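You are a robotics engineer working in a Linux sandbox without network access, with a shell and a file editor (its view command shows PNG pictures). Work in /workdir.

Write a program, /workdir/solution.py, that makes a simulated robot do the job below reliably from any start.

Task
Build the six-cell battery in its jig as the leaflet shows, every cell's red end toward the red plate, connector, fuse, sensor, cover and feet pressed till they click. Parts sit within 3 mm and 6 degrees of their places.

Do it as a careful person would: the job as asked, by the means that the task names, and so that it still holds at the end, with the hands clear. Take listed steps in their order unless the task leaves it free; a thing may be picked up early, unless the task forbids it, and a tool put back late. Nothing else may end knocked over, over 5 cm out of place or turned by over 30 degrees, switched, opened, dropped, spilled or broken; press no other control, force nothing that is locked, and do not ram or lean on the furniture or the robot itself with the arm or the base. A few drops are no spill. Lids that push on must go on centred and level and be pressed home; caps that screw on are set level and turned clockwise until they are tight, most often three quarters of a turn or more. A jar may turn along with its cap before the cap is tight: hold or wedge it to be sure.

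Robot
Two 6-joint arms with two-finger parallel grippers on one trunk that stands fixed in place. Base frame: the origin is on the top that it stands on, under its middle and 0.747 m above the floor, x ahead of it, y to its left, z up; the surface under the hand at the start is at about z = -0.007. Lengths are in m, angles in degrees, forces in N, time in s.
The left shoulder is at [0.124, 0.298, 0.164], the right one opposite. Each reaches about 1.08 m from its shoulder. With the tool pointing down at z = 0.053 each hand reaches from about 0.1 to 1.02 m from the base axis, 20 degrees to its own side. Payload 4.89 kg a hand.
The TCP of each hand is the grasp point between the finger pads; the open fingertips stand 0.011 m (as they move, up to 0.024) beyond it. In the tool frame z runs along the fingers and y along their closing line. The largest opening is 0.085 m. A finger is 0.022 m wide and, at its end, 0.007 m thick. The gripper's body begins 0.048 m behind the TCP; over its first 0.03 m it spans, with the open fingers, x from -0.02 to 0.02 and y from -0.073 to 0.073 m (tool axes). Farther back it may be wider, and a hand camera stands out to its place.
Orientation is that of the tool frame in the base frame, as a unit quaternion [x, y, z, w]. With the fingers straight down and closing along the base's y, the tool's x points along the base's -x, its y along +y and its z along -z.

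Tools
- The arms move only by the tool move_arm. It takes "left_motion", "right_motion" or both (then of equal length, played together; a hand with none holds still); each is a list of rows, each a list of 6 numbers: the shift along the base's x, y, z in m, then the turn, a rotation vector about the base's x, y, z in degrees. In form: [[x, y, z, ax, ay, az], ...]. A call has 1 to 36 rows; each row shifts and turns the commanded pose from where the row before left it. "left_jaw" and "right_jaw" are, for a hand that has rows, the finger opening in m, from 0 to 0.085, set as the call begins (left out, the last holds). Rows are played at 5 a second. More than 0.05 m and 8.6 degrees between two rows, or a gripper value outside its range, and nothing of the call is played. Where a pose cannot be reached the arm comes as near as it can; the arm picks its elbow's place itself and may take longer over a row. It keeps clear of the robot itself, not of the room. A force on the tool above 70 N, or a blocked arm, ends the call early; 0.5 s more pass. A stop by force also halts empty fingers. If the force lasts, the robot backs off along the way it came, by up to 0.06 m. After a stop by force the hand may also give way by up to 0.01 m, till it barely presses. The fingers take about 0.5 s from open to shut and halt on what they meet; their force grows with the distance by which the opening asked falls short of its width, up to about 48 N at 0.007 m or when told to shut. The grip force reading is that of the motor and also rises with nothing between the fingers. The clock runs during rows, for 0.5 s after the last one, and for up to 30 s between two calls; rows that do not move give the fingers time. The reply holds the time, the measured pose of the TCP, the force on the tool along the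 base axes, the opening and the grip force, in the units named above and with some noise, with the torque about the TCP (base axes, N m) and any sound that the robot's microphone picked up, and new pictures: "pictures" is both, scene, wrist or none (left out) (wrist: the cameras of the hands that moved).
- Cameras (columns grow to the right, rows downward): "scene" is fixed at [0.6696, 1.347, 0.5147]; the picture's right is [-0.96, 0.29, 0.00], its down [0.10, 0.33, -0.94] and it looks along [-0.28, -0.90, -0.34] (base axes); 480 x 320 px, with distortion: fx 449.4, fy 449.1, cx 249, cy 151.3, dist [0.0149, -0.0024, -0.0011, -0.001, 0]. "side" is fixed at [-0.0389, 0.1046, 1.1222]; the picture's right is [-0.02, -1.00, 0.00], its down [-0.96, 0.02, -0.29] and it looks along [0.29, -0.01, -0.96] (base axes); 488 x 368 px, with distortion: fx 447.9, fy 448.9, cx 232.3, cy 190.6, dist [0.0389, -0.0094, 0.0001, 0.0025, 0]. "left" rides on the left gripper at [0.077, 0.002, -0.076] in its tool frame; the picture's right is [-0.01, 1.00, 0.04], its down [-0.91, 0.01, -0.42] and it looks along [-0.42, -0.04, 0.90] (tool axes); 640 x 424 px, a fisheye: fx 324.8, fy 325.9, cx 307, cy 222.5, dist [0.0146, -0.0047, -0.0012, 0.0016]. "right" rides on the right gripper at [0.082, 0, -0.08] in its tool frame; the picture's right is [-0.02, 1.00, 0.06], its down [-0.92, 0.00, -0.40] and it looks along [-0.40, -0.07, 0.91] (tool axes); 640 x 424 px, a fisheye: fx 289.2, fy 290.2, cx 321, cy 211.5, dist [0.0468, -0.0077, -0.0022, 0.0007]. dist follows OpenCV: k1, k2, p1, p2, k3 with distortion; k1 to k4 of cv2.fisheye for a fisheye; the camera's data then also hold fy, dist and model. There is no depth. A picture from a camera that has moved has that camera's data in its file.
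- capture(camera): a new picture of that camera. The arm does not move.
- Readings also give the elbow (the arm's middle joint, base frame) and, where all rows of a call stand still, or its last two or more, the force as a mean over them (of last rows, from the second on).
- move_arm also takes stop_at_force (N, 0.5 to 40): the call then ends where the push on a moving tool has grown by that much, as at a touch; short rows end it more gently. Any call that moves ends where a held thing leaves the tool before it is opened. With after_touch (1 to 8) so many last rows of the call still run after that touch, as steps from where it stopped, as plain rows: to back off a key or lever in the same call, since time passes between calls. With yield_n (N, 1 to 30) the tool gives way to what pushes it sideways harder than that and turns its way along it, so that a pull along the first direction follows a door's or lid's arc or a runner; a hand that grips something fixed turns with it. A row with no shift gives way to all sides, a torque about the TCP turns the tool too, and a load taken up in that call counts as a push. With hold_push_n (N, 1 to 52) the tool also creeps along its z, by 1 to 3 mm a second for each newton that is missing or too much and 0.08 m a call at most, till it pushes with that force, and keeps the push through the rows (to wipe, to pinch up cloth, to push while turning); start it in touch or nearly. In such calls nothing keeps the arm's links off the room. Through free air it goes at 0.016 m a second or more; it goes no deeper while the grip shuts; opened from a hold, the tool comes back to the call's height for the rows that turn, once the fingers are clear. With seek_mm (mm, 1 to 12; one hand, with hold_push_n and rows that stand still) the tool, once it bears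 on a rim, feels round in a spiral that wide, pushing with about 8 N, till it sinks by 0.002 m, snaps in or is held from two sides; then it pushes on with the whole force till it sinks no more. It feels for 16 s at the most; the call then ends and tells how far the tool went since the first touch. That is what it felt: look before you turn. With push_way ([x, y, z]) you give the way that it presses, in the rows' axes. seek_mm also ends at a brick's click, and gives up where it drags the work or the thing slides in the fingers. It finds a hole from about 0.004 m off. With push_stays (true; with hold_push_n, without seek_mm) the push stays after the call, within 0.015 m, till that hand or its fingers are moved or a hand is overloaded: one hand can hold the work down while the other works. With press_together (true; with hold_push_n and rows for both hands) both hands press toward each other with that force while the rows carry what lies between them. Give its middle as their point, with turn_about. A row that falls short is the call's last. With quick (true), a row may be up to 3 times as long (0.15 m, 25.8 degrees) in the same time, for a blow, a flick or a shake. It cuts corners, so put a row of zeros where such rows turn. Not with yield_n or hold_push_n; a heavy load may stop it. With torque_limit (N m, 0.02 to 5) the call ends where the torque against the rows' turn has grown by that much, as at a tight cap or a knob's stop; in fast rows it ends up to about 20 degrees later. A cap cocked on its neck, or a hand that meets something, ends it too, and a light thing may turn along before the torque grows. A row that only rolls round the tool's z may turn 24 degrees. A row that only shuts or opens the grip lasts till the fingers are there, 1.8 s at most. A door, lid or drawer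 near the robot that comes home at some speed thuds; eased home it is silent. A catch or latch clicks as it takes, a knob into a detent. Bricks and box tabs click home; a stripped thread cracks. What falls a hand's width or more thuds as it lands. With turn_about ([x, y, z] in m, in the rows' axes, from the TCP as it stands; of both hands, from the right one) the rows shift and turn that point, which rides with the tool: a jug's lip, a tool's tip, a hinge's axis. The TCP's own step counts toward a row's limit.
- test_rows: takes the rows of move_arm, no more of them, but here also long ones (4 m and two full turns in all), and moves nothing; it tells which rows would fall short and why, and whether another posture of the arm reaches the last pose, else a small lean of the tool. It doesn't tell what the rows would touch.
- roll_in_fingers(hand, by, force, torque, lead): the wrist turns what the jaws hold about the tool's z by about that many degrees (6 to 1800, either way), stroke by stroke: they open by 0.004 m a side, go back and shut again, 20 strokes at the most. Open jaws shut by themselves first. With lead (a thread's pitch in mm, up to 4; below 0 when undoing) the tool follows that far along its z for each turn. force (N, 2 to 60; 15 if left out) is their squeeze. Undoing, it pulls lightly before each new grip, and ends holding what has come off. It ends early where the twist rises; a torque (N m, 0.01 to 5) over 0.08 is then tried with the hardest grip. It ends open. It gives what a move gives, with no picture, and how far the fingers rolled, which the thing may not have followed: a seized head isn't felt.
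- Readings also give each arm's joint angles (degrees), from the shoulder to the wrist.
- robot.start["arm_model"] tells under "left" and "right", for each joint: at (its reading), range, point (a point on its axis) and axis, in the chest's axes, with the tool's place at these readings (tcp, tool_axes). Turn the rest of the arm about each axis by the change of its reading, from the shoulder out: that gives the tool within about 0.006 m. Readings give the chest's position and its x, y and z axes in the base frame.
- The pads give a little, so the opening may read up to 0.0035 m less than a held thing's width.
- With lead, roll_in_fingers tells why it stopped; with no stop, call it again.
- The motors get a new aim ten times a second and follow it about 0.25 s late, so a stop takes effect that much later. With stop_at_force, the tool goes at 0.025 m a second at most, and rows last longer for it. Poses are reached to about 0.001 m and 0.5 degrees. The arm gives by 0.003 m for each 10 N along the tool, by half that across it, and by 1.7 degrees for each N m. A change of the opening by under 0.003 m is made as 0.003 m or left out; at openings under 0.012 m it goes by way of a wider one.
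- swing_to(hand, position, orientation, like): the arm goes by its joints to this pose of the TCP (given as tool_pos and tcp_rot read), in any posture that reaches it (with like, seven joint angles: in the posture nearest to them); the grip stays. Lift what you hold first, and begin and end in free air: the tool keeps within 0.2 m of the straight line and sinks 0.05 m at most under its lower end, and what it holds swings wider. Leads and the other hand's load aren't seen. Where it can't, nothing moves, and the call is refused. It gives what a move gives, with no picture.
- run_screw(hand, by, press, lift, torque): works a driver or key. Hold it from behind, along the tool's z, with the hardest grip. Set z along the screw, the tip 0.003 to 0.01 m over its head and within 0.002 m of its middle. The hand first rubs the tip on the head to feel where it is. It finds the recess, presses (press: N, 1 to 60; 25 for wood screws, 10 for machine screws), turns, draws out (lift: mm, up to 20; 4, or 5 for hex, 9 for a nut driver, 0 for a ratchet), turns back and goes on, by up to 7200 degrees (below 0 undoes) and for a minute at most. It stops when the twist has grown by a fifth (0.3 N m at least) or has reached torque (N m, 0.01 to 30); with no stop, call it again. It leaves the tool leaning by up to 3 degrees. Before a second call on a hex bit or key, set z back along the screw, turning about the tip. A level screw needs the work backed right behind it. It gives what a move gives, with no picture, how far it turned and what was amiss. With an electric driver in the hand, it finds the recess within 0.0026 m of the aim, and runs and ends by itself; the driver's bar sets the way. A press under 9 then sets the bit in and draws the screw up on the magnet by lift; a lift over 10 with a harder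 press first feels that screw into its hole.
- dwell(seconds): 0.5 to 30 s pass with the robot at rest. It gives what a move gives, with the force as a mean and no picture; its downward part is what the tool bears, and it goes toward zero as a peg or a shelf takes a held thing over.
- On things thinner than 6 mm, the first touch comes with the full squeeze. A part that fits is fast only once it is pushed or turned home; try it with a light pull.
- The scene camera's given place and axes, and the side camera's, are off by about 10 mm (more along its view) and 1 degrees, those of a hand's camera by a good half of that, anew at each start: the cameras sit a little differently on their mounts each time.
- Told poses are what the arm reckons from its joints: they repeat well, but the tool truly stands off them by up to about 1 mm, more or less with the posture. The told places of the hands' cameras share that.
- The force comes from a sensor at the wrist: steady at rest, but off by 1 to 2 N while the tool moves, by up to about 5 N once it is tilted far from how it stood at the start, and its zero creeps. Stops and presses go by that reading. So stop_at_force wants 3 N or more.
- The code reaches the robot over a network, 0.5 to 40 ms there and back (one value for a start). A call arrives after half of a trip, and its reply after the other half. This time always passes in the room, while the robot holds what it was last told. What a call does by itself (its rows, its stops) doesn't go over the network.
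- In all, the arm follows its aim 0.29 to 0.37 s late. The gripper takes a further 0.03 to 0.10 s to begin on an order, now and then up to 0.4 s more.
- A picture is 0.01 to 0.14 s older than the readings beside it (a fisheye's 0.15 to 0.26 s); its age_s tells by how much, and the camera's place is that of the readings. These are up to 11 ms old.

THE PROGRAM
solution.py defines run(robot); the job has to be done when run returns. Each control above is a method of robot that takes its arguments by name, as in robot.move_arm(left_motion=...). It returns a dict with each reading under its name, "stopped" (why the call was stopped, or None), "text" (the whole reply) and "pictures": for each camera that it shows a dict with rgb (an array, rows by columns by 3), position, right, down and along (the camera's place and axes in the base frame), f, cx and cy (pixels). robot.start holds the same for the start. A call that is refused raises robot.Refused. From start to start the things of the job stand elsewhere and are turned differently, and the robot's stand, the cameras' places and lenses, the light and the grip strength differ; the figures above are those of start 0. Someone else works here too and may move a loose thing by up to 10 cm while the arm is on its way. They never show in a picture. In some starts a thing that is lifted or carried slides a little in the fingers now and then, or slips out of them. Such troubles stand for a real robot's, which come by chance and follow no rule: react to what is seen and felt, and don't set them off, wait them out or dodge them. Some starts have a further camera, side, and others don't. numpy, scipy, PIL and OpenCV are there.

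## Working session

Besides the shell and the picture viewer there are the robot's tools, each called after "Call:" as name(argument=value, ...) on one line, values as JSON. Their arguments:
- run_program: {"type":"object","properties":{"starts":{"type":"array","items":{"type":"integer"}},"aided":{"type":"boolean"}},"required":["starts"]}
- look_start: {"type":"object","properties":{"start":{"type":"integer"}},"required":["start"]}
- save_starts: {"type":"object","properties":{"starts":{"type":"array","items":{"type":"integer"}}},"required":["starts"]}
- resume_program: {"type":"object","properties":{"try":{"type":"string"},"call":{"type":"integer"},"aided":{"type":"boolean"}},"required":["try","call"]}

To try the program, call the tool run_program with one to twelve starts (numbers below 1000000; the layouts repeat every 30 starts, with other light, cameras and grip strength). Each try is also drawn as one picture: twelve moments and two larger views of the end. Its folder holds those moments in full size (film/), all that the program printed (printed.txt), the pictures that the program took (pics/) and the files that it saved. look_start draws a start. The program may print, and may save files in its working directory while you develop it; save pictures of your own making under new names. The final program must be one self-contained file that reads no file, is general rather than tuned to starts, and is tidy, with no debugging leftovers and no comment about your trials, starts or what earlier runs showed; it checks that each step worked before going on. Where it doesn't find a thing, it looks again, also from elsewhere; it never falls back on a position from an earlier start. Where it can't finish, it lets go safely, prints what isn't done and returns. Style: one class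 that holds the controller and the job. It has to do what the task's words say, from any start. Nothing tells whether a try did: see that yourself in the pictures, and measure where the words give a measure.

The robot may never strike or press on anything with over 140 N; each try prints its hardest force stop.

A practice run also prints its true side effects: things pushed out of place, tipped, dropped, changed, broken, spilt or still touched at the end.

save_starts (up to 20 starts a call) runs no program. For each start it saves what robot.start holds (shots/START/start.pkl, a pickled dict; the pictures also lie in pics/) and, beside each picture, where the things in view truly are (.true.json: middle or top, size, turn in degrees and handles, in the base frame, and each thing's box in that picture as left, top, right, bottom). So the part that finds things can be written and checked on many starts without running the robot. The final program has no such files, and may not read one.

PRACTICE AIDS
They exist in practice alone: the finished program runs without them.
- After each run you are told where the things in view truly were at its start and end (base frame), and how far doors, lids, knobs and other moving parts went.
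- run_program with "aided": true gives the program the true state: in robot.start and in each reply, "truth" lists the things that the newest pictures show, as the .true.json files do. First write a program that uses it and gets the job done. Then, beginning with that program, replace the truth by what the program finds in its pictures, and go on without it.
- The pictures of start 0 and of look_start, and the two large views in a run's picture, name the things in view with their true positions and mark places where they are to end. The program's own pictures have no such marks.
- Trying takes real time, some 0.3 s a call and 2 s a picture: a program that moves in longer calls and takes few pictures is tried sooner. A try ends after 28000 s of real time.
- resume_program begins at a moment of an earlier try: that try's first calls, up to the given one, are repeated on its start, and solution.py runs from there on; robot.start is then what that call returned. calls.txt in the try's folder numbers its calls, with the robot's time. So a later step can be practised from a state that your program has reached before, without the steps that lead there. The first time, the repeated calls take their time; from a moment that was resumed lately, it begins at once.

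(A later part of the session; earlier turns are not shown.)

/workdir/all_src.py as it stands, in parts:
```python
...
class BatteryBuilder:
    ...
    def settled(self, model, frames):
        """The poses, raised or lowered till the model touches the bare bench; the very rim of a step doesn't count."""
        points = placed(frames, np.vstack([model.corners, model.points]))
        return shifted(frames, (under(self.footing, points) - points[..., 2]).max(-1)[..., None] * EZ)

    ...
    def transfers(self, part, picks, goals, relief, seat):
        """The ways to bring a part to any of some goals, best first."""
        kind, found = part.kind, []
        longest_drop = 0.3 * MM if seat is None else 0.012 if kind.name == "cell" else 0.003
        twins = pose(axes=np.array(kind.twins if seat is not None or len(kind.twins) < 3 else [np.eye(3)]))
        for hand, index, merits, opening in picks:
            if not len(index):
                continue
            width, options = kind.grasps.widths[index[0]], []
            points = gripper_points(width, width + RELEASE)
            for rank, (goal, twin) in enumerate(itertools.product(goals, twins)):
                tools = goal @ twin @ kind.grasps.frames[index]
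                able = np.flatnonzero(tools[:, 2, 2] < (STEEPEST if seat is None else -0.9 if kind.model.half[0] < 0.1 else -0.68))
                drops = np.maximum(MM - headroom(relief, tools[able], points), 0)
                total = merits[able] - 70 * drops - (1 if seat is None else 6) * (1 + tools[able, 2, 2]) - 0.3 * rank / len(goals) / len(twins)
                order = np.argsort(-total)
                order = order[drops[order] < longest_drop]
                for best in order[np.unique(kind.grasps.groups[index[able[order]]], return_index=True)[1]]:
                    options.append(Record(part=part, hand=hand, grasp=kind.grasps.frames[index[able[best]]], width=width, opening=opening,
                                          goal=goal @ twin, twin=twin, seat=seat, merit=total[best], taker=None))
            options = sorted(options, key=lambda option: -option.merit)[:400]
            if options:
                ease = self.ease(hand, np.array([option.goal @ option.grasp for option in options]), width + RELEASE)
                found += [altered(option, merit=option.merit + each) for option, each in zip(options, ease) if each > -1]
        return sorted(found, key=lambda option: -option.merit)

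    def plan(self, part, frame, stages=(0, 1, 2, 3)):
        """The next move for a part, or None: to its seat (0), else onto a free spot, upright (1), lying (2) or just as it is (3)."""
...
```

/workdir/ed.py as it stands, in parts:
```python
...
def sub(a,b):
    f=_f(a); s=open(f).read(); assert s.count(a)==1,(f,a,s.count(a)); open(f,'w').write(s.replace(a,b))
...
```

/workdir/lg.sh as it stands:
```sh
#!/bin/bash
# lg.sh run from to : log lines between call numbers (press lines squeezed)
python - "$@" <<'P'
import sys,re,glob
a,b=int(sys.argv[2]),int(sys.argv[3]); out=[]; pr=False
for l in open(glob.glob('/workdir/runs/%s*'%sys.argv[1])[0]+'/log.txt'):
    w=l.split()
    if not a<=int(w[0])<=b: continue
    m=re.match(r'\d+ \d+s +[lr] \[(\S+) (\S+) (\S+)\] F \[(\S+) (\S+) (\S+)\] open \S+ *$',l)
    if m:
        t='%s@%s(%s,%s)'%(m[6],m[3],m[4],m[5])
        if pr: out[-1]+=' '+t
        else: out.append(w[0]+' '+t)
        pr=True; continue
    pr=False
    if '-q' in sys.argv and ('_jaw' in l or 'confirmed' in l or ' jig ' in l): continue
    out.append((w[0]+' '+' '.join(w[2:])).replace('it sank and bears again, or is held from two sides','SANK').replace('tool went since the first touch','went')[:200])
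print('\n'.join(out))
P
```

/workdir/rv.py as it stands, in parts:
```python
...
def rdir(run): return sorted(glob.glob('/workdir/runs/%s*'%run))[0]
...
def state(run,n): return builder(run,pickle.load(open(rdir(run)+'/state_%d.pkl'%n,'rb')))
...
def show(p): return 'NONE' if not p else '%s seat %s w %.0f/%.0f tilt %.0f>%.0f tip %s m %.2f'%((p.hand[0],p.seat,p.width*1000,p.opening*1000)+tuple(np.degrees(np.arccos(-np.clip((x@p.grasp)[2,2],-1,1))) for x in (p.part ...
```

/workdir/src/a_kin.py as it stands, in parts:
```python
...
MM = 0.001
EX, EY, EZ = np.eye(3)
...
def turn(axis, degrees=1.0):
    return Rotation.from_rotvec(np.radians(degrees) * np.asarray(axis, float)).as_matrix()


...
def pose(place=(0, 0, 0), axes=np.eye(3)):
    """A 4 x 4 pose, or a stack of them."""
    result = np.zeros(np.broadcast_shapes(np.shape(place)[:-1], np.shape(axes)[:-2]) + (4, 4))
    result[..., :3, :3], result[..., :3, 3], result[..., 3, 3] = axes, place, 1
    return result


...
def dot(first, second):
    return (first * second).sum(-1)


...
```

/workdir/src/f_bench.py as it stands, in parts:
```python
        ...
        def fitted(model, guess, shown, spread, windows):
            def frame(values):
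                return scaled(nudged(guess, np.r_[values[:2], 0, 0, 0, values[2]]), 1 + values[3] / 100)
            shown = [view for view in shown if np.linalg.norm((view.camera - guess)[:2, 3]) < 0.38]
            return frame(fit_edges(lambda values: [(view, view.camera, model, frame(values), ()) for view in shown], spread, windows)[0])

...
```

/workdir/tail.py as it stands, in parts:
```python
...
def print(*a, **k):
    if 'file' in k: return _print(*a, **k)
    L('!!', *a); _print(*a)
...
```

```bash
cd /workdir && cat src/i_job.py
```

```text
    # ------------------------------------------------------------ handling

    def pick(self, plan):
        """Takes hold of a part as planned."""
        part, hand = plan.part, plan.hand
        hover = self.hovering(part.frame @ plan.grasp, 0.015)
        wide = self.best_room(hand, hover[None])[0] > 0.009
        self.confirm(part, self.read(self.picture(hover, hand, WIDEST if wide else plan.opening)))
        relief, grip = widened(self.relief(part), 1), part.frame @ plan.grasp
        spare, spare_open = (headroom(relief, grip, gripper_points(opening)) for opening in (plan.width, plan.opening))
        self.move(hand, jaw=plan.opening, rest=1)
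        self.move(hand, [shifted(grip, 0.022 * EZ)], rest=2)
        feel = spare_open + 0.002 if min(spare, spare_open) < 0.0018 else 0
        touch = self.lower(grip, 0.003, feel)
        if touch is not None:
            if touch > 0.003:
                raise RuntimeError(f"a finger landed on something beside the {part.kind.name}")
            part.frame = shifted(part.frame, np.clip(touch + spare_open, -0.002, 0.002) * EZ)
            stretch = (tip_reach(plan.opening) - tip_reach(plan.width)) * grip[2, 2]
            grip = shifted(grip, (touch + stretch + np.clip(spare - 0.0005, 0.0002, 0.0015)) * EZ)
        if feel or touch is not None:
            self.move(hand, [grip])
        self.move(hand, jaw=plan.width - SQUEEZE, rest=3)
        if not self.holds(plan):
            raise RuntimeError(f"the fingers didn't close on the {part.kind.name}")
        planned = inverse(plan.grasp)
        self.load = altered(plan, held=shifted(planned, (inverse(self.tool(hand)) @ part.frame - planned)[:3, 3] * [1, 0, 1]))

    def sight_load(self, view):
        """Measures how the part sits in the fingers, where it may have slid; most likely that is downward."""
        load, view = self.load, self.read(frame_view(altered(view), self.mount[view.hand], 0))
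        if not self.holds(load):
            raise RuntimeError(f"the {load.part.kind.name} has slipped out")
        model = load.part.kind.model
        ends = with_edges(model, np.abs(unit(model.spans) @ load.held[0, :3]) < 0.8)
        view.odd[:], view.sure[:] = np.maximum(view.odd, 0.6), 1
        view = marked(altered(view, rim=self.rim), model, (view.tool @ load.held)[:3, 3], ())
        spread = 1, 0.15, 2, 0.3, min(2, 0.02 / np.abs(load.held[0, :3] * model.half).max()), 0.3

        def fit(shape, start, windows):
            step, support = fit_edges(lambda step: [(view, view.camera, shape, view.tool @ nudged(load.held, start + step), ())], spread, windows)
            return start + step, support[0]

        slides = (0, 0), (0, 2.5), (0, 5), (3, 0), (-3, 0), (5.5, 0), (-5.5, 0), (8, 0), (-8, 0)
        steps, supports = map(np.array, zip(*[fit(model, (x, 0, z, 0, 0, 0), (4, 3, 2, 1.5)) for x, z in slides]))
        merits = supports + [fit(ends, step, ())[1] for step in steps] + pose_scores(ends, view.tool @ nudged(load.held, steps), [view])[1]
        doubts = np.minimum(0.06 * np.abs(steps[:, 0]), 0.2) + np.maximum(0.02 * steps[:, 2], -0.12 * steps[:, 2])
        load.held = nudged(load.held, steps[np.argmax(merits - doubts)])

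    def sight_jig(self, view):
        """Measures the shell's place in the jig; returns the correction for where this arm reckons the jig to be."""
        host = (self.fitted("cover") + self.fitted("shell"))[:1]
        fronts = [(part.kind.model, part.frame) for part in self.parts if part.seat is not None]
        if self.load:
            fronts.append((self.load.part.kind.model, view.tool @ self.load.held))

        def unpack(values):
            return [nudged(self.jig, step) @ inverse(self.jig) for step in (values[:6], np.r_[values[6:8], 0, 0, 0, values[8]])]

        def scene(values):
            error, slide = unpack(values)
            return [(view, view.camera, self.jig_shape, error @ self.jig, fronts)] + [
                (view, view.camera, part.kind.model, error @ slide @ part.frame, [each for each in fronts if each[1] is not part.frame]) for part in host]

        values, _ = fit_edges(scene, (1, 1, 0.5, 0.15, 0.15, 0.3, 0.3, 0.3, 0.15), (5, 3, 2, 1.5))
        error, slide = unpack(values)
        for part in self.parts:
            if part.seat is not None:
                part.frame = slide @ part.frame
        return error

    def set_down(self, goal):
        """Puts the held part down on the bench at a pose."""
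        hand, load = self.hand, self.load
        self.sight_load(self.picture(self.hovering(goal @ inverse(load.held), 0.015)))
        hover, touch = self.aim[hand], self.lower(goal @ inverse(load.held), 0.005, 0.004)
        if touch is not None and touch > 0.006:
            self.move(hand, [hover])
            raise RuntimeError(f"something lies where the {load.part.kind.name} was to go")
        self.load, load.part.frame, load.part.presses = None, goal, 0
        self.move(hand, jaw=load.width + RELEASE, rest=2)
        self.move(hand, [self.hovering(self.aim[hand])], load.opening)

    def feel_in(self, place, clear, mouth, beyond):
        """Lowers the held part toward its place, and beside it for as long as it lands on a rim.

        Returns the place over which it has entered, or None.
        """
        hand, touches = self.hand, []
        spots = shifted(place, PECKS @ place[:3, :2].T * (MM, MM, 0))
        for count in range(len(spots) + 1):
            rim = max([0] + [each for each in touches if each < clear + 0.005])
            inside = max(mouth, min(mouth + 0.0015, rim - 0.0007), min(mouth + 0.004, rim - 0.0045))
            last = count == len(spots) or min(touches, default=inside) < inside
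            spot = spots[np.argmin(touches + 0.3 * MM * np.linalg.norm(PECKS[:count], axis=1)) if last else count]
            above = shifted(spot, (max([clear] + touches) + 0.003) * EZ)
            self.move(hand, [shifted(self.aim[hand], max((above - self.aim[hand])[2, 3], 0) * EZ), above], rest=1)
            touch = self.lower(spot, clear + MM, beyond, ENTRY_FORCE)
            if touch is None or self.clicked or touch < inside + 0.0007 * last:
                return spot
            if last or count > 3 and min(touches) > clear + 0.005:
                return None
            touches.append(touch)

    def insert(self):
        """Puts the held part into its seat."""
        load, hand = self.load, self.hand
        kind, relief = load.part.kind, widened(self.relief(load.part), 1)
        entry = -headroom(widened(relief, 4), load.goal, np.vstack([kind.model.corners, kind.model.middles]))
        self.go(hand, self.hovering(load.goal @ inverse(load.held), 0.015))
        self.clicked = False
        for _ in range(2):
            if self.move(hand, [shifted(load.goal @ inverse(load.held), (entry + 0.008) * EZ)], stop_at_force=ENTRY_FORCE):
                self.rise(0.005)
            view = self.picture()
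            self.sight_load(view)
            error = self.sight_jig(view)
            load.goal = error @ self.seat_pose(kind, load.seat) @ load.twin
            place = load.goal @ inverse(load.held)
            spare = headroom(relief, inverse(error) @ place, gripper_points(load.width, load.width + RELEASE)) - MM
            drop = max(-spare, 0)
            entered = self.feel_in(shifted(place, drop * EZ), entry - drop, max(kind.catch - drop, 0.0024), np.clip(spare, 0, 0.006))
            if entered is not None:
                return self.push_home(shifted(entered, -drop * EZ), -spare - MM / 2, error)
            gap = entry + 0.008 - (self.aim[hand] - place)[2, 3]
            self.rise(max(gap, 0.004))
            if gap < 0.003:
                break
        self.jig_checked = False
        raise RuntimeError(f"the {kind.name} didn't go into its seat")

    def push_home(self, place, floor, error):
        """Pushes on the held part, which has entered its seat, lets go of it, and presses it if it hasn't clicked.

        From here on it is never pulled back, as it might take the shell with it.
        """
        load, self.load = self.load, None
        part, kind = load.part, load.part.kind
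        part.frame = self.seat_pose(kind, load.seat)
        self.bear_down(place, *((HARDEST_PUSH, max(floor, -0.006)) if kind.catch else (LIGHT_PUSH, max(floor, 0) + MM)))
        self.move(self.hand, jaw=load.width + RELEASE, rest=2)
        self.rise(0.03)
        self.press(part, load.seat, error)

    def press(self, part, seat, error):
        """Feels whether a part is down in its seat, and presses it with the shut fingers till it is or till it clicks."""
        hand, kind = self.hand, part.kind
        frame, proud = self.seat_pose(kind, seat), 0
        if not (kind.catch and self.clicked):
            tops = self.pressing_poses(hand, part, placed(frame, kind.crown), [heading(self.aim[hand][:3, 1]) - 90])
            if not len(tops):
                raise RuntimeError(f"the {hand} hand can't press the {kind.name}")
            top = error @ tops[0]
            self.move(hand, [shifted(top, 0.024 * EZ)], 0, rest=2)
            proud, part.presses = self.lower(top, 0.009, 0.004), part.presses + 1
            if proud is not None and (-0.0025 if kind.catch else MM) < proud < 0.011:
                proud = self.bear_down(top, *((HARDEST_PUSH, -0.003) if kind.catch else (2 * LIGHT_PUSH, MM)))
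            self.rise(0.012)
        silent = kind.catch and not self.clicked
        if proud is not None and abs(proud) < (0.0012 * (part.presses > 1) if silent else 0.0025):
            if silent:
                print(f"The {kind.name} is pressed right down, but no click was heard.")
            part.frame, part.seat = frame, seat
            self.map_battery()
        self.move(hand, [self.hovering(self.aim[hand], 0.015)])
        if part.seat is None:
            self.jig_checked = part.presses != 2 and proud is not None and proud < 0.006
            raise RuntimeError(f"the {kind.name} isn't home in its seat")

    def pressing_poses(self, hand, part, spot, headings, leans=(12, 22)):
        """Poses, the most upright first, in which a hand's shut fingers bear on a spot of a part and on nothing else."""
        slants = [(0, 0)] + [lean * np.array(way) for lean in leans for way in ((1, 0), (-1, 0), (0, 1), (0, -1))]
        tools = []
        for (lean, roll), way, shift in itertools.product(slants, headings, (0, 4, -4)):
            axes = turn(EZ, way) @ turn(EY, lean) @ turn(EX, roll) @ DOWN
            corner = np.r_[-np.sign(axes[2, :2].round(2)) * (PAD_WIDTH / 2, PAD_THICKNESS), tip_reach(0)]
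            tools.append(pose(spot - axes @ corner + axes[:, 0] * (MM, MM, 0) * shift, axes))
        tools = np.array(tools)
        free = headroom(widened(self.relief(part), 2), tools, gripper_points(0)) > -MM / 2
        return tools[free & (self.ease(hand, tools, 0) > -1)]

    def press_in_place(self, part, seat):
        """Presses home a part that lies in a seat without being held."""
        self.clicked = False
        for hand in (self.hand, OTHER[self.hand]):
            frame = self.seat_pose(part.kind, seat)
            for top in self.pressing_poses(hand, part, placed(frame, part.kind.crown), heading(frame[:3, 0]) + np.array([0, 180, 90, -90]))[:1]:
                return self.press(part, seat, self.sight_jig(self.picture(self.hovering(top, 0.015), hand, 0.06)))
        raise RuntimeError(f"no hand reaches the {part.kind.name}")

    def drags(self, part):
        """Ways to draw a part along the bench toward more room, as (hand, pose on its top, shift), best first."""
        model, relief = part.kind.model, self.relief(part)
        points = placed(part.frame, np.vstack([model.corners, model.points]))
        pulls = turn(np.outer(range(0, 360, 20), EZ)) @ EX * DRAG
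        track = points + (np.linspace(0.2, 1, 9)[:, None] * pulls[:, None])[:, :, None]
        free = (under(-widened(-relief, 1), track) - track[..., 2]).max((1, 2)) < 0.0015
        hemmed = (under(widened(relief, 14), track[:, -1]) > points[:, 2].min() + 0.002).mean(1)
        nearest = np.min([np.linalg.norm((track[:, -1] - foot)[..., :2], axis=-1) for foot in (*BASE.values(), 0)], (0, 2))
        spots = placed(part.frame, np.outer((0, 0.6, -0.6), model.half * EX))
        spots[:, 2] = under(widened(self.relief(), 3), spots)
        ways = []
        for hand, spot in itertools.product(SIDE, spots):
            tops, whim = self.pressing_poses(hand, part, spot, range(0, 360, 30), (15, 30, 45)), self.chance.normal(0, 0.15)
            for pull, gain in zip(pulls[free], (np.minimum(nearest, 0.25) - 0.02 * hemmed)[free]) if len(tops) else ():
                ease = np.minimum(self.ease(hand, tops, 0), self.ease(hand, shifted(tops, pull), 0))
                merits = 60 * gain + ease - tops[:, 2, 2] + 200 * (spot - spots[0]) @ pull + whim
                able = (ease > -1) & (headroom(relief, shifted(tops, pull), gripper_points(0)) > 0)
                ways += [(merit, hand, top, pull) for merit, top in zip(merits[able], tops[able])]
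        return [way[1:] for way in sorted(ways, key=lambda way: -way[0])]

    def drag(self, part):
        """Draws a part that can't be gripped where it lies a little way along, under the shut fingers."""
        for hand, top, pull in self.drags(part)[:1]:
            self.go(hand, self.hovering(top, 0.015), 0)
            self.move(hand, [shifted(top, 0.02 * EZ)], rest=2)
            touch = self.lower(top, 0.006, 0.006)
            if touch is not None:
                self.move(hand, shifted(top, (touch - MM) * EZ + np.outer(np.linspace(0, 1, 12), pull)), stop_at_force=2 * LIGHT_PUSH)
                part.frame = shifted(part.frame, (self.aim[hand] - top)[:3, 3] * [1, 1, 0])
            return self.move(hand, [shifted(self.aim[hand], 0.015 * EZ), self.hovering(self.aim[hand], 0.015)])
        raise RuntimeError(f"there is no way to take the {part.kind.name}")

    def hand_over(self):
        """Passes the held part to the other hand, which takes it by its faces."""
        give, take = self.load, self.load.taker
        self.sight_load(self.picture(give.goal @ give.grasp))
        grip = shifted(take.grip, (self.tool(give.hand) @ give.held - give.goal)[:3, 3])
        clear = pose(-0.04 * EZ)
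        self.go(take.hand, grip @ clear, take.opening)
        if not self.move(take.hand, [grip], stop_at_force=TOUCH_FORCE):
            self.move(take.hand, jaw=0, rest=3)
        passed = self.holds(take) and self.holds(give)
        leaves, self.load = (give, altered(take, held=inverse(take.grasp))) if passed else (take, give)
        self.move(leaves.hand, jaw=leaves.width + 0.014, rest=2)
        self.move(leaves.hand, [self.aim[leaves.hand] @ clear @ clear])
        self.hand = self.load.hand
        if not passed:
            raise RuntimeError(f"the other hand didn't get the {give.part.kind.name}")

    def recover(self):
        """Draws the hand up, puts back what it still holds, and looks for what has slipped out."""
        hand, load = self.hand, self.load
        if load and not self.holds(load):
            self.load, load.part.frame = None, self.settled(load.part.kind.model, self.aim[hand] @ load.held)
        with contextlib.suppress(RuntimeError):
            if not self.load:
                self.move(hand, jaw=self.opening(hand) + 0.006, rest=1)
            self.move(hand, [shifted(self.aim[hand], 0.015 * EZ), self.hovering(self.aim[hand], 0.015)])
        if self.load:
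            self.put_back()
        elif load and (load.seat is None or np.linalg.norm((load.part.frame - load.goal)[:2, 3]) > 0.01):
            with contextlib.suppress(RuntimeError):
                self.find_again(load.part, load.part.frame[:3, 3])

    def put_back(self):
        """Puts the held part down where it was taken, else on a free spot, else right below the hand."""
        hand, load = self.hand, self.load
        model, carried = load.part.kind.model, self.aim[hand] @ load.held
        spare = pose(np.array(self.free_spots(load.part, self.relief(load.part))), self.levelled(load.part.kind, carried)[:3, :3])
        for goal in [load.part.frame] * all(part is not load.part for part in self.in_the_way()) + list(self.settled(model, spare)):
            with contextlib.suppress(RuntimeError):
                if self.load and self.holds(load):
                    self.set_down(goal)
        if self.load:
            load.part.frame = self.settled(model, self.aim[hand] @ load.held)
            with contextlib.suppress(RuntimeError):
                self.lower(load.part.frame @ inverse(load.held))
            self.load = None
            with contextlib.suppress(RuntimeError):
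                self.move(hand, jaw=load.width + RELEASE, rest=2)
                self.rise(0.05)

    # ------------------------------------------------------------ the job

    def advance(self, part, stages):
        """Makes one move with a loose part, or with a neighbour that hems it in."""
        kind = part.kind
        self.examine(part)
        seat = self.seat_under(part) if 0 in stages else None
        if seat is not None and not part.presses and not kind.sign:
            return self.press_in_place(part, seat)
        plan = self.plan(part, part.frame, stages)
        if not plan:
            neighbours = [other for other in self.loose_within(part.frame, kind.model.half + 0.025) if other is not part]
            if seat is not None:
                return self.press_in_place(part, seat)
            if not neighbours or 0 not in stages:
                self.failed = []
                return self.drag(part)
            return self.advance(neighbours[self.chance.integers(len(neighbours))], (1, 2, 3))
        self.failed.append((plan.hand, part.frame @ plan.grasp))
        self.pick(plan)
        place = plan.goal @ inverse(self.load.held)
        if seat is not None and seat == plan.seat and kind.catch > (part.frame - plan.goal)[2, 3] > -kind.catch:
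            self.clicked, self.idle = False, self.force()
            return self.push_home(place, -0.003, pose())
        self.move(self.hand, [shifted(self.aim[self.hand], 0.015 * EZ), self.hovering(self.aim[self.hand], 0.015)])
        if plan.taker:
            self.hand_over()
        if plan.seat is None:
            self.set_down(plan.goal)
        else:
            self.insert()
        self.failed.pop()

    def loose_within(self, frame, half):
        return [part for part in self.parts if part.seat is None and box_gap(placed(part.frame, part.kind.model.points), frame, half).min() < 0]

    def in_the_way(self):
        """The loose parts that lie where the battery is built, or the fingers go beside it."""
        return self.loose_within(self.jig, self.kinds["shell"].model.half + (0.008, 0.018, 0.03))

    def fit(self, name):
        """Fits all parts of a kind, after clearing the jig of others."""
        kind, self.failed = self.kinds[name], []
        for _ in range(20 + 4 * len(kind.seats)):
            if not self.free_seats(kind):
                return
            try:
                if not self.jig_checked:
                    self.check_jig()
                strays = sorted(self.in_the_way(), key=lambda part: part.kind is kind)
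                part = strays[0] if strays else self.fetch(name)
                self.advance(part, range(part.kind is not kind, 4))
            except (RuntimeError, ValueError, self.robot.Refused) as trouble:
                print(f"{name}: {trouble}")
                self.recover()
        if self.free_seats(kind):
            raise RuntimeError(f"the {name} couldn't be fitted")

    def build(self):
        """Does the job step by step, draws the hands away, and tells what is left undone."""
        names = [name for step in STEPS for name in step]
        try:
            self.get_bearings()
            while names:
                self.fit(names[0])
                names.pop(0)
        except (RuntimeError, self.robot.Refused) as trouble:
            print(f"Stopping: {trouble}")
        with contextlib.suppress(RuntimeError, self.robot.Refused):
            self.recover()
            self.rise(0.08)
        print("Not fitted: " + ", ".join(names) if names else "The battery is built.")


def run(robot):
    BatteryBuilder(robot).build()
```

```bash
cd /workdir && cat rv.py mk.sh par.sh ed.py; cat tail.py | head -120; ls runs | tail -12; ls runs/019_start52 | head -30
```

```text
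"""replay helpers for runs with views.bin"""
from dev import *
import zlib
def rdir(run): return sorted(glob.glob('/workdir/runs/%s*'%run))[0]
def rviews(run):
    out=[]
    with open(rdir(run)+'/views.bin','rb') as f:
        while True:
            try: out.append(pickle.load(f))
            except EOFError: return out
_K={}
def builder(run,v):
    B=BatteryBuilder.__new__(BatteryBuilder); st=pickle.loads(pickle.dumps(v.state if hasattr(v,'state') else v)); vars(B).update(st)
    if run not in _K: _K.clear(); _K[run]=dict(pickle.loads(zlib.decompress(open(rdir(run)+'/big.bin','rb').read())),kinds=part_kinds(B.scale),jig_shape=jig_model(B.scale))
    vars(B).update(_K[run])
    for p in B.parts: p.kind=B.kinds[p.kind]
    vars(B).pop('parks',0); vars(B).setdefault('dismissed',[]); B.bare=B.ground; B.map_battery(); vars(B).setdefault('refused',{h:[] for h in SIDE})
    for p in B.parts: vars(p).setdefault('presses',0); vars(p).setdefault('trust',.6)
    if B.load: B.load.part=B.parts[B.load.part]
    return B
def tnear(v,name,p):
    c=[t for t in v.truth if name in t['name']]
    return min(c,key=lambda t:np.linalg.norm(p-np.array(t['centre']))) if c else None
def sheet(ims,cols,name):
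    h=max(i.shape[0] for i in ims); w=max(i.shape[1] for i in ims); ims=[np.pad(i,((0,h-i.shape[0]+2),(0,w-i.shape[1]+2),(0,0))) for i in ims]
    ims+=[ims[0]*0]*(-len(ims)%cols); cv2.imwrite('/workdir/v/%s.png'%name,np.vstack([np.hstack(ims[k:k+cols]) for k in range(0,len(ims),cols)]))
def state(run,n): return builder(run,pickle.load(open(rdir(run)+'/state_%d.pkl'%n,'rb')))
def near(B,name,xy): return min([p for p in B.parts if name in p.kind.name],key=lambda p:np.linalg.norm(p.frame[:2,3]*1000-xy))
def show(p): return 'NONE' if not p else '%s seat %s w %.0f/%.0f tilt %.0f>%.0f tip %s m %.2f'%((p.hand[0],p.seat,p.width*1000,p.opening*1000)+tuple(np.degrees(np.arccos(-np.clip((x@p.grasp)[2,2],-1,1))) for x in (p.part.frame,p.goal))+((placed(p.grasp,tip_reach(p.width)*EZ)*1000).round(),getattr(p,'merit',0)))
#!/bin/bash
# mk.sh [try call [probe.py]] : dev solution (src + tail); mk.sh final : plain
cd /workdir
if [ "$1" = final ]; then cat src/*.py > solution.py; else
R=None; [ -n "$1" ] && [ "$1" != - ] && R="('$1', $2)"
(cat src/*.py; echo "RESUME = $R"; cat tail.py $3) > solution.py; fi
python -m py_compile solution.py && wc -l solution.py
#!/bin/bash
# usage: par.sh script.py args...  (splits args over 2 procs)
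export OMP_NUM_THREADS=1 OPENBLAS_NUM_THREADS=1 OPENCV_FOR_THREADS_NUM=1
f=$1; shift; a=(); b=(); i=0
for x in "$@"; do if ((i++%2)); then b+=($x); else a+=($x); fi; done
(python $f "${a[@]}" 2>&1 & python $f "${b[@]}" 2>&1; wait) | sort -s -n -k1,1
import glob
def _f(a):
    c=[f for f in sorted(glob.glob('/workdir/src/*.py'))+['/workdir/tail.py'] if a in open(f).read()]; assert len(c)==1,(a,c); return c[0]
def sub(a,b):
    f=_f(a); s=open(f).read(); assert s.count(a)==1,(f,a,s.count(a)); open(f,'w').write(s.replace(a,b))
def put(new,old=None):
    """replace the function/method with the name of new's first def (or old) by new"""
    import re
    new=new.strip('\n')+'\n'; m=re.search(r'^( *)def (\w+)\(',new,re.M); ind=m.group(1); head='\n'+ind+'def '+(old or m.group(2))+'('
    c=[f for f in sorted(glob.glob('/workdir/src/*.py')) if head in open(f).read()]; assert len(c)==1,(head,c)
    s=open(c[0]).read(); i=s.index(head)+1; L=s[i:].split('\n'); k=1
    while k<len(L) and (not L[k].strip() or L[k].startswith(ind+' ')): k+=1
    while not L[k-1].strip(): k-=1
    open(c[0],'w').write(s[:i]+new+'\n'.join(L[k:]))


# ---- development tail
import pickle, time, traceback, sys, glob
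np.set_printoptions(precision=1, suppress=True, linewidth=200)
_LOG = open('log.txt', 'w'); _T0 = time.time(); _S = Record(n=0, t=0.0, views=0, truth={}, B=None)
import re
def L(*a): print('%d %.0fs' % (_S.n, _S.t), re.sub(r'\.(?=[ \]])', '', re.sub(r'\s+', ' ', ' '.join(map(str, a)))).replace('[ ', '[').replace(' ]', ']'), file=_LOG, flush=True)
_print = print
def print(*a, **k):
    if 'file' in k: return _print(*a, **k)
    L('!!', *a); _print(*a)
class Spy:
    def __init__(s, r): s.r = r; s.start = r.start; s.Refused = r.Refused
    def __getattr__(s, name):
        def call(*a, **k):
            r = getattr(s.r, name)(*a, **k); _S.n += 1; _S.t = r.get('time', _S.t)
            if r.get('truth') and r.get('pictures'): _S.truth = r['truth']
            if name == 'test_rows':
                if 'fall short' in r['text']: L('  test', r['text'][:260])
            else:
                h = 'left' if 'left_motion' in k else 'right'
                why = str(r['stopped'] or '').replace('the force on the tool changed by as much as was asked', 'TOUCH').split('; the commanded')[0].split('hand): ')[-1]
                extra = {x: r[x] for x in r if not x.startswith(('left', 'right', 'chest', 'stop')) and x not in ('text', 'time', 'pictures', 'truth', 'head pan, tilt') and r[x]}
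                if extra or why not in ('', 'TOUCH') or 'hold_push_n' in k or (h + '_jaw' in k and not np.any(k[h + '_motion'])) or np.linalg.norm(r[h + '_contact_force']) > 8:
                    L('    ', h[0], ' '.join('%s %g' % (x[-6:], round(v, 4)) for x, v in k.items() if isinstance(v, (int, float))), np.array(r[h + '_tool_pos']) * 1000, 'F', np.array(r[h + '_contact_force']).round(), 'open %.1f/%.0f' % (r[h + '_opening'] * 1000, r[h + '_grasp_force']), why, extra or '')
            return r
        return call
def _true(name, frame):
    c = [t for t in _S.truth if name in t['name']]
    if not c: return ''
    t = min(c, key=lambda t: np.linalg.norm(frame[:3, 3] - t['centre']))
    return 'est-true %s yaw %.0f tilt %s' % ((frame[:3, 3] - t['centre']) * 1000, wrapped(heading(frame[:3, 0]) - t['yaw']), t['tilt'])
def _d(a, b): return np.r_[(b - a)[:3, 3] * 1000, turn_between(a, b)]
def _wrap(name):
    def deco(f):
        old = getattr(BatteryBuilder, name); setattr(BatteryBuilder, name, lambda B, *a, **k: f(B, lambda: old(B, *a, **k), *a)); return f
    return deco
def _state(B):
    d = {k: v for k, v in vars(B).items() if k not in ('robot', 'reply') + _BIG}
    d['parts'] = [altered(p, kind=p.kind.name, views=[]) for p in B.parts]
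    if B.load: d['load'] = altered(B.load, part=[p is B.load.part for p in B.parts].index(True))
    return d
_BIG = ('ground', 'paint', 'fussy', 'surface', 'rays', 'kinds', 'jig_shape', 'footing', 'rim', 'bare')
@_wrap('picture')
def _(B, f, *a):
    v = f(); _S.views += 1; fr = sys._getframe(); names = []
    while fr: names.append(fr.f_code.co_name); fr = fr.f_back
    tag = [n for n in names if hasattr(BatteryBuilder, n) and n not in ('picture', 'look')][0]
    w = altered(v, png=cv2.imencode('.png', v.image.astype(np.uint8))[1], tag=tag, n=_S.n, truth=_S.truth, state=_state(B)); del w.image, w.lit, w.clear
    with open('views.bin', 'ab') as o: pickle.dump(w, o)
    return v
@_wrap('get_bearings')
def _(B, f):
    f(); import zlib; open('big.bin', 'wb').write(zlib.compress(pickle.dumps({k: getattr(B, k) for k in _BIG[:5]}), 1))
    L('scale %.4f level %.1f' % (B.scale, B.level * 1000), 'jig', B.jig[:3, 3] * 1000, '%.1f' % heading(B.jig[:3, 0]), 'offset', B.offset['left'] * 1000)
@_wrap('take_stock')
def _(B, f, *a):
    n = len(B.parts); f(); L('stock', '; '.join('%s %s %.2f' % (p.kind.name[:5], (p.frame[:2, 3] * 1000).astype(int), p.trust) for p in B.parts[n:]), 'MISSING', [k for k in B.kinds if B.missing(k)])
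@_wrap('advance')
def _(B, f, part, *a):
    pickle.dump(_state(B), open('state_%d.pkl' % _S.n, 'wb')); L('==', part.kind.name, part.frame[:3, 3] * 1000, 'wall %.0f' % (time.time() - _T0)); return f()
@_wrap('examine')
def _(B, f, part, *a):
    f(); L('  examined up', part.frame[2, :3], _true(part.kind.name, part.frame))
@_wrap('confirm')
def _(B, f, part, *a):
    o = part.frame; f(); L('  confirmed', _d(o, part.frame), _true(part.kind.name, part.frame))
@_wrap('pick')
def _(B, f, p):
    L('  plan', p.hand, 'seat', p.seat, 'w %.0f/%.0f' % (p.width * 1000, p.opening * 1000), 'tilt %.0f>%.0f' % tuple(np.degrees(np.arccos(-min(1, max(-1, (x @ p.grasp)[2, 2])))) for x in (p.part.frame, p.goal)), 'tip', placed(p.grasp, tip_reach(p.width) * EZ) * 1000, p.goal[:3, 3] * 1000); return f()
@_wrap('sight_load')
def _(B, f, v, *a):
    o = B.load.held; r = f(); L('  load', _d(o, B.load.held), 'sup', r and round(r, 2), _true(B.load.part.kind.name, v.tool @ B.load.held)); return r
@_wrap('sight_jig')
def _(B, f, *a):
    r = f(); s = B.fitted('shell'); L('  jig', _d(B.jig, r @ B.jig), 'shell', _d(B.jig, s[0].frame)[[0, 1, 5]] if s else ''); return r
@_wrap('lower')
def _(B, f, goal, *a):
    r = f(); L('  lower', r if r is None else '%.1f' % (r * 1000), 'err', _d(goal, B.tool(B.hand))[:3]); return r
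def run(robot):
    B = _S.B = BatteryBuilder(Spy(robot))
    if RESUME:
        import zlib, shutil
        d = glob.glob('/workdir/runs/%s*' % RESUME[0])[0]; _S.n = RESUME[1]; shutil.copy(d + '/big.bin', '.')
        vars(B).update(pickle.load(open(d + '/state_%d.pkl' % RESUME[1], 'rb'))); vars(B).update(pickle.loads(zlib.decompress(open(d + '/big.bin', 'rb').read())))
        B.kinds, B.jig_shape = part_kinds(B.scale), jig_model(B.scale)
        for p in B.parts: p.kind = B.kinds[p.kind]
        B.bare = B.ground; B.map_battery()
        B.get_bearings = lambda: None
    try: (globals().get('probe') or BatteryBuilder.build)(B)
    except Exception as e: L('EXC', repr(e), [(f.name, f.lineno) for f in traceback.extract_tb(e.__traceback__) if f.name not in ('_', '<lambda>')]); _print('EXC', repr(e))
    T = robot.capture(camera='scene').get('truth') or []; T = T + [t for t in _S.truth if all(np.linalg.norm(np.subtract(t['centre'], u['centre'])) > .003 for u in T)]
    sh = [t for t in T if 'shell' in t['name']]
    if sh and hasattr(B, 'kinds'):
        F = pose(sh[0]['centre'], turn(EZ, sh[0]['yaw'])); out = ['shell %s' % _d(shifted(B.jig, B.kinds['shell'].model.half[2] * EZ), F)[[0, 1, 2, 5]]]
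        for n, k in list(B.kinds.items())[1:]:
            for t in [t for t in T if n in t['name']]:
                p = placed(inverse(F), t['centre']); d = min((p - s[:3, 3] for s in k.seats), key=np.linalg.norm)
                out.append('%s %s y%.0f t%s' % (n[:5], d * 1000, wrapped(t['yaw'] - sh[0]['yaw']), t['tilt']))
        L('FINAL', '; '.join(out))
    L('done wall %.0f cpu %.0f' % (time.time() - _T0, time.process_time()))
017_start52
017_start53
017_start54
017_start55
017_start56
018_start0
019_start52
019_start54
019_start56
019_start57
019_start58
019_start59
big.bin
calls.txt
film
film.png
log.txt
pics
printed.txt
solution.py
state_1018.pkl
state_1070.pkl
state_1116.pkl
state_1162.pkl
state_1205.pkl
state_1254.pkl
state_1297.pkl
state_1340.pkl
state_1396.pkl
state_1435.pkl
state_279.pkl
state_356.pkl
state_399.pkl
state_417.pkl
state_435.pkl
state_453.pkl
state_483.pkl
state_526.pkl
state_555.pkl
state_598.pkl
state_641.pkl
state_690.pkl
```

```bash
cd /workdir && ./mk.sh >/dev/null; cat t_route.py; time (K=56 F=1 NOLOOK=1 RM=.2 timeout 560 ./par.sh t_route.py 1 3 2>&1 | tail -40)
```

```text
"""random awkward places: looks + plan chains with routes (no robot)"""
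from rv import *
seed=int(sys.argv[1]); rng=np.random.default_rng(seed); run=('015_start51','015_start44','016_start32','015_start34','016_start36','016_start33')[seed%6]
fs=sorted(int(f.split('_')[-1][:-4]) for f in glob.glob(rdir(run)+'/state_*')); B=next(b for b in (state(run,k) for k in fs) if b.fitted('shell'))
vars(B).pop("parks",0); B.refused={h:[] for h in SIDE}; B.failed=[]
op={h:WIDEST for h in SIDE}; rows=[0]
def move(hand,targets=(),jaw=None,**k):
    if len(targets): r,p=rows_through(B.aim[hand],targets); B.aim[hand]=p[-1]; rows[0]+=len(r)
    if jaw is not None: op[hand]=jaw
B.move=move; B.passable=lambda *a:True; B.opening=op.get; B.picture=lambda goal,hand,jaw:B.go(hand,goal,jaw)
shell=B.fitted('shell'); bad=0; t0=time.time(); N=int(os.environ.get('K',28)); names=os.environ.get('N','cell,link plate,board,connector,fuse,sensor,foot').split(','); L=[]; DR=[]
for it in range(N):
    k=B.kinds[names[it%len(names)]]
    while True:
        w=rng.integers(4); r=rng.uniform(.095,float(os.environ.get('RM',.24))) if w<2 else rng.uniform(.075,.17) if w==2 else rng.uniform(.2,.5); a=rng.uniform(-90,90)
        c=(BASE[('left','right')[w]]*[1,1,0] if w<2 else 0)+turn(EZ,a)@EX*r; ri=rng.integers(len(k.rests)); fl=k.flips[rng.integers(len(k.flips))] if os.environ.get('F') else np.eye(3)
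        F=B.settled(k.model,pose(c,turn(EZ,rng.uniform(0,360))@k.rests[ri]@fl)); P=placed(F,k.model.corners)
        if np.ptp(under(B.ground,placed(F,1.02*k.model.corners)))<.001 and min(np.linalg.norm(P[:,:2]-BASE[h][:2],axis=1).min() for h in SIDE)>.085 and np.linalg.norm(P[:,:2],axis=1).min()>.06 and F[2,3]<B.level+.025 and under(B.paint,P).min()>0: break
    p=Record(kind=k,frame=F,seat=None,presses=0); B.parts=shell+[p]; out=[]; why=''; B.load=None
    for step in range(6):
        try:
            s=rng.uniform(0,360); why='look'
            for way,sl in ((0,38),(90,20),(180,38)) if not os.environ.get('NOLOOK') else (): B.look(p.frame[:3,3],s+way,sl,.15)
            why='plan'; m=B.plan(p,p.frame); out.append(show(m))
            if not m:
                d=B.drags(p); DR.append(k.name[:4])
                if not d: break
                why='draggo'; B.go(d[0][0],B.hovering(d[0][1],.015),0); p.frame=shifted(p.frame,d[0][2]); why='long'; continue
            why='hover'; hv=B.hovering(p.frame@m.grasp,.015); B.go(m.hand,hv,m.opening); op[m.hand]=m.width
            if not m.taker and m.width: why='carry'; B.load=altered(m,held=inverse(m.grasp)); B.go(m.hand,B.hovering(m.goal@m.grasp,.015)); B.load=None
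        except RuntimeError:
            if why in('carry','hover'):
                h=m.hand; g=hv if why=='hover' else B.hovering(m.goal@m.grasp,.015); o=OTHER[h]; kw=dict(opening=op[h] if why=='carry' else m.opening,load=B.load)
                print(seed,'  J',arm_state(h,[B.aim[h],g])[0].round().tolist(),'other',arm_state(o,B.aim[o])[0].round(),'room start %.0f'%(1000*B.room(h,B.aim[h],B.aim[o],**kw)[0]),[(round(1000*B.room(h,g,pk,**kw)[0]),B.route(o,pk,B.aim[h]) is not None,B.route(h,g,pk,**kw) is not None) for pk in [B.aim[o],*B.parks(o)]])
            break
        why='long'
        if m.seat is not None: why=''; break
        p.frame=m.goal
    L.append(len(out))
    if why: bad+=1; print(seed,why,k.name,'LRPF'[w],'r%.0f a%.0f'%(r*1000,a),'yaw %.0f'%(wrapped(heading(F[:3,0])-a)%180),'up',F[2,:3].round().astype(int),len(out),out[-1:] if why!='plan' else '',flush=True)
print(99,seed,'scale %.2f'%B.scale,bad,'/',N,np.bincount(L),DR,'rows',rows[0],'%.0fs'%(time.time()-t0))
1 plan board L r98 a31 yaw 86 up [0 0 1] 1 
1 long foot R r179 a31 yaw 93 up [ 0  0 -1] 6 ['l seat None w 15/27 tilt 0>0 tip [-0.  0.  6.] m 3.09']
1 long foot F r355 a-35 yaw 98 up [ 0  0 -1] 6 ['l seat None w 15/27 tilt 0>0 tip [-0.  0.  6.] m 3.09']
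3 long foot F r264 a8 yaw 11 up [ 0  0 -1] 6 ['r seat None w 15/27 tilt 0>0 tip [-0.  0.  6.] m 3.03']
99 1 scale 1.08 3 / 56 [ 0 25 14 13  2  0  2] ['boar', 'sens'] rows 4205 211s
99 3 scale 1.07 1 / 56 [ 0 23 14 16  2  0  1] [] rows 4991 217s
real	3m46.808s
user	7m16.576s
sys	0m2.394s
```

```bash
cd /workdir && cat > t1.py <<'E'
from rv import *
run='015_start44'
fs=sorted(int(f.split('_')[-1][:-4]) for f in glob.glob(rdir(run)+'/state_*')); B=next(b for b in (state(run,k) for k in fs) if b.fitted('shell'))
B.failed=[]; k=B.kinds['foot']
F=B.settled(k.model,pose(turn(EZ,-35)@EX*.355,turn(EZ,63)@k.rests[3]))
p=Record(kind=k,frame=F,seat=None,presses=0); B.parts=B.fitted('shell')+[p]
for i in range(4):
    print([show(B.plan(p,p.frame,(s,))) for s in range(4)], p.frame[2].round(3))
    m=B.plan(p,p.frame)
    if m.seat is not None: break
    p.frame=m.goal
E
python t1.py
```

```text
['NONE', 'NONE', 'NONE', 'l seat None w 15/27 tilt 0>0 tip [6. 0. 6.] m 2.83'] [-0.    0.   -1.    0.01]
['NONE', 'NONE', 'NONE', 'l seat None w 15/27 tilt 0>0 tip [-0.  0.  6.] m 3.09'] [-0.    0.   -1.    0.01]
['NONE', 'NONE', 'NONE', 'l seat None w 15/27 tilt 0>0 tip [-0.  0.  6.] m 3.09'] [-0.    0.   -1.    0.01]
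['NONE', 'NONE', 'NONE', 'l seat None w 15/27 tilt 0>0 tip [-0.  0.  6.] m 3.09'] [-0.    0.   -1.    0.01]
```

```bash
cd /workdir && python - <<'E'
from ed import *
sub('''        longest_drop = 0.3 * MM if seat is None else 0.012 if kind.name == "cell" else 0.003
''','''        if seat is None:
            longest_drop, dislikes = 0.005 if abs(goals[0][2, 2]) < 0.5 else 0.3 * MM, (300, 1)
        else:
            longest_drop, dislikes = 0.012 if kind.name == "cell" else 0.003, (70, 6)
''')
sub('''total = merits[able] - 70 * drops - (1 if seat is None else 6) * (1 + tools[able, 2, 2]) - 0.3''','''total = merits[able] - np.dot(dislikes, (drops, 1 + tools[able, 2, 2])) - 0.3''')
E
./mk.sh; python t1.py; ./lg.sh 019_start52 70 125 -q | cut -c1-220
```

```text
2100 solution.py
['NONE', 'NONE', 'l seat None w 15/27 tilt 60>30 tip [ 3.  0. -3.] m 1.15', 'l seat None w 15/27 tilt 0>0 tip [6. 0. 6.] m 2.83'] [-0.    0.   -1.    0.01]
['NONE', 'l seat None w 15/27 tilt 30>60 tip [-0. -0.  3.] m 2.25', 'l seat None w 15/27 tilt 0>0 tip [5. 0. 4.] m 3.11', 'l seat None w 15/27 tilt 0>0 tip [5. 0. 4.] m 3.12'] [-1.    0.    0.    0.01]
['l seat 0 w 15/27 tilt 0>0 tip [0. 0. 1.] m 3.18', 'l seat None w 15/27 tilt 0>0 tip [0. 0. 1.] m 3.13', 'l seat None w 15/27 tilt 37>53 tip [-2.  0. -0.] m 2.27', 'l seat None w 15/27 tilt 0>0 tip [0. 0. 1.] m 3.13'] [0.   0.   1.   0.01]
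75 stock cover [452 181] 1.12; shell [487 394] 0.83; cell [229 -337] 1.11; cell [379 -418] 1.05; cell [284 -447] 1.05; cell [53 -177] 1.00; cell [266 -254] 0.95; cell [339 -232] 0.91; plus [174 296] 0
81 stock cover [453 181] 1.16; cell [53 -176] 0.83; cell [265 -254] 0.83; cell [338 -232] 0.74; plus [177 296] 0.87; fuse [438 -105] 0.98; minus [609 252] 0.99; foot [456 23] 0.74; foot [134 29] 0.63;
81 == shell [487.8 394.3 15.3] wall 329
93 examined up [0 -0 1] est-true [-0.1 0.1 1.3] yaw -0 tilt 0
93 plan left seat 0 w 63/75 tilt 0>0 tip [0 0 -5.4] [332.3 41.2 19.3]
101 lower None err [-0.2 0.1 -0]
107 l [428 156.2 98.6] F [0 0 -0] open 55.2/0 the held thing left the tool
107 !! shell: the left arm stopped short: stopped in row 23 (left hand): the held thing left the tool; the commanded pose is now the measured one
116 stock minus [504 182] 0.64 MISSING ['shell']
```

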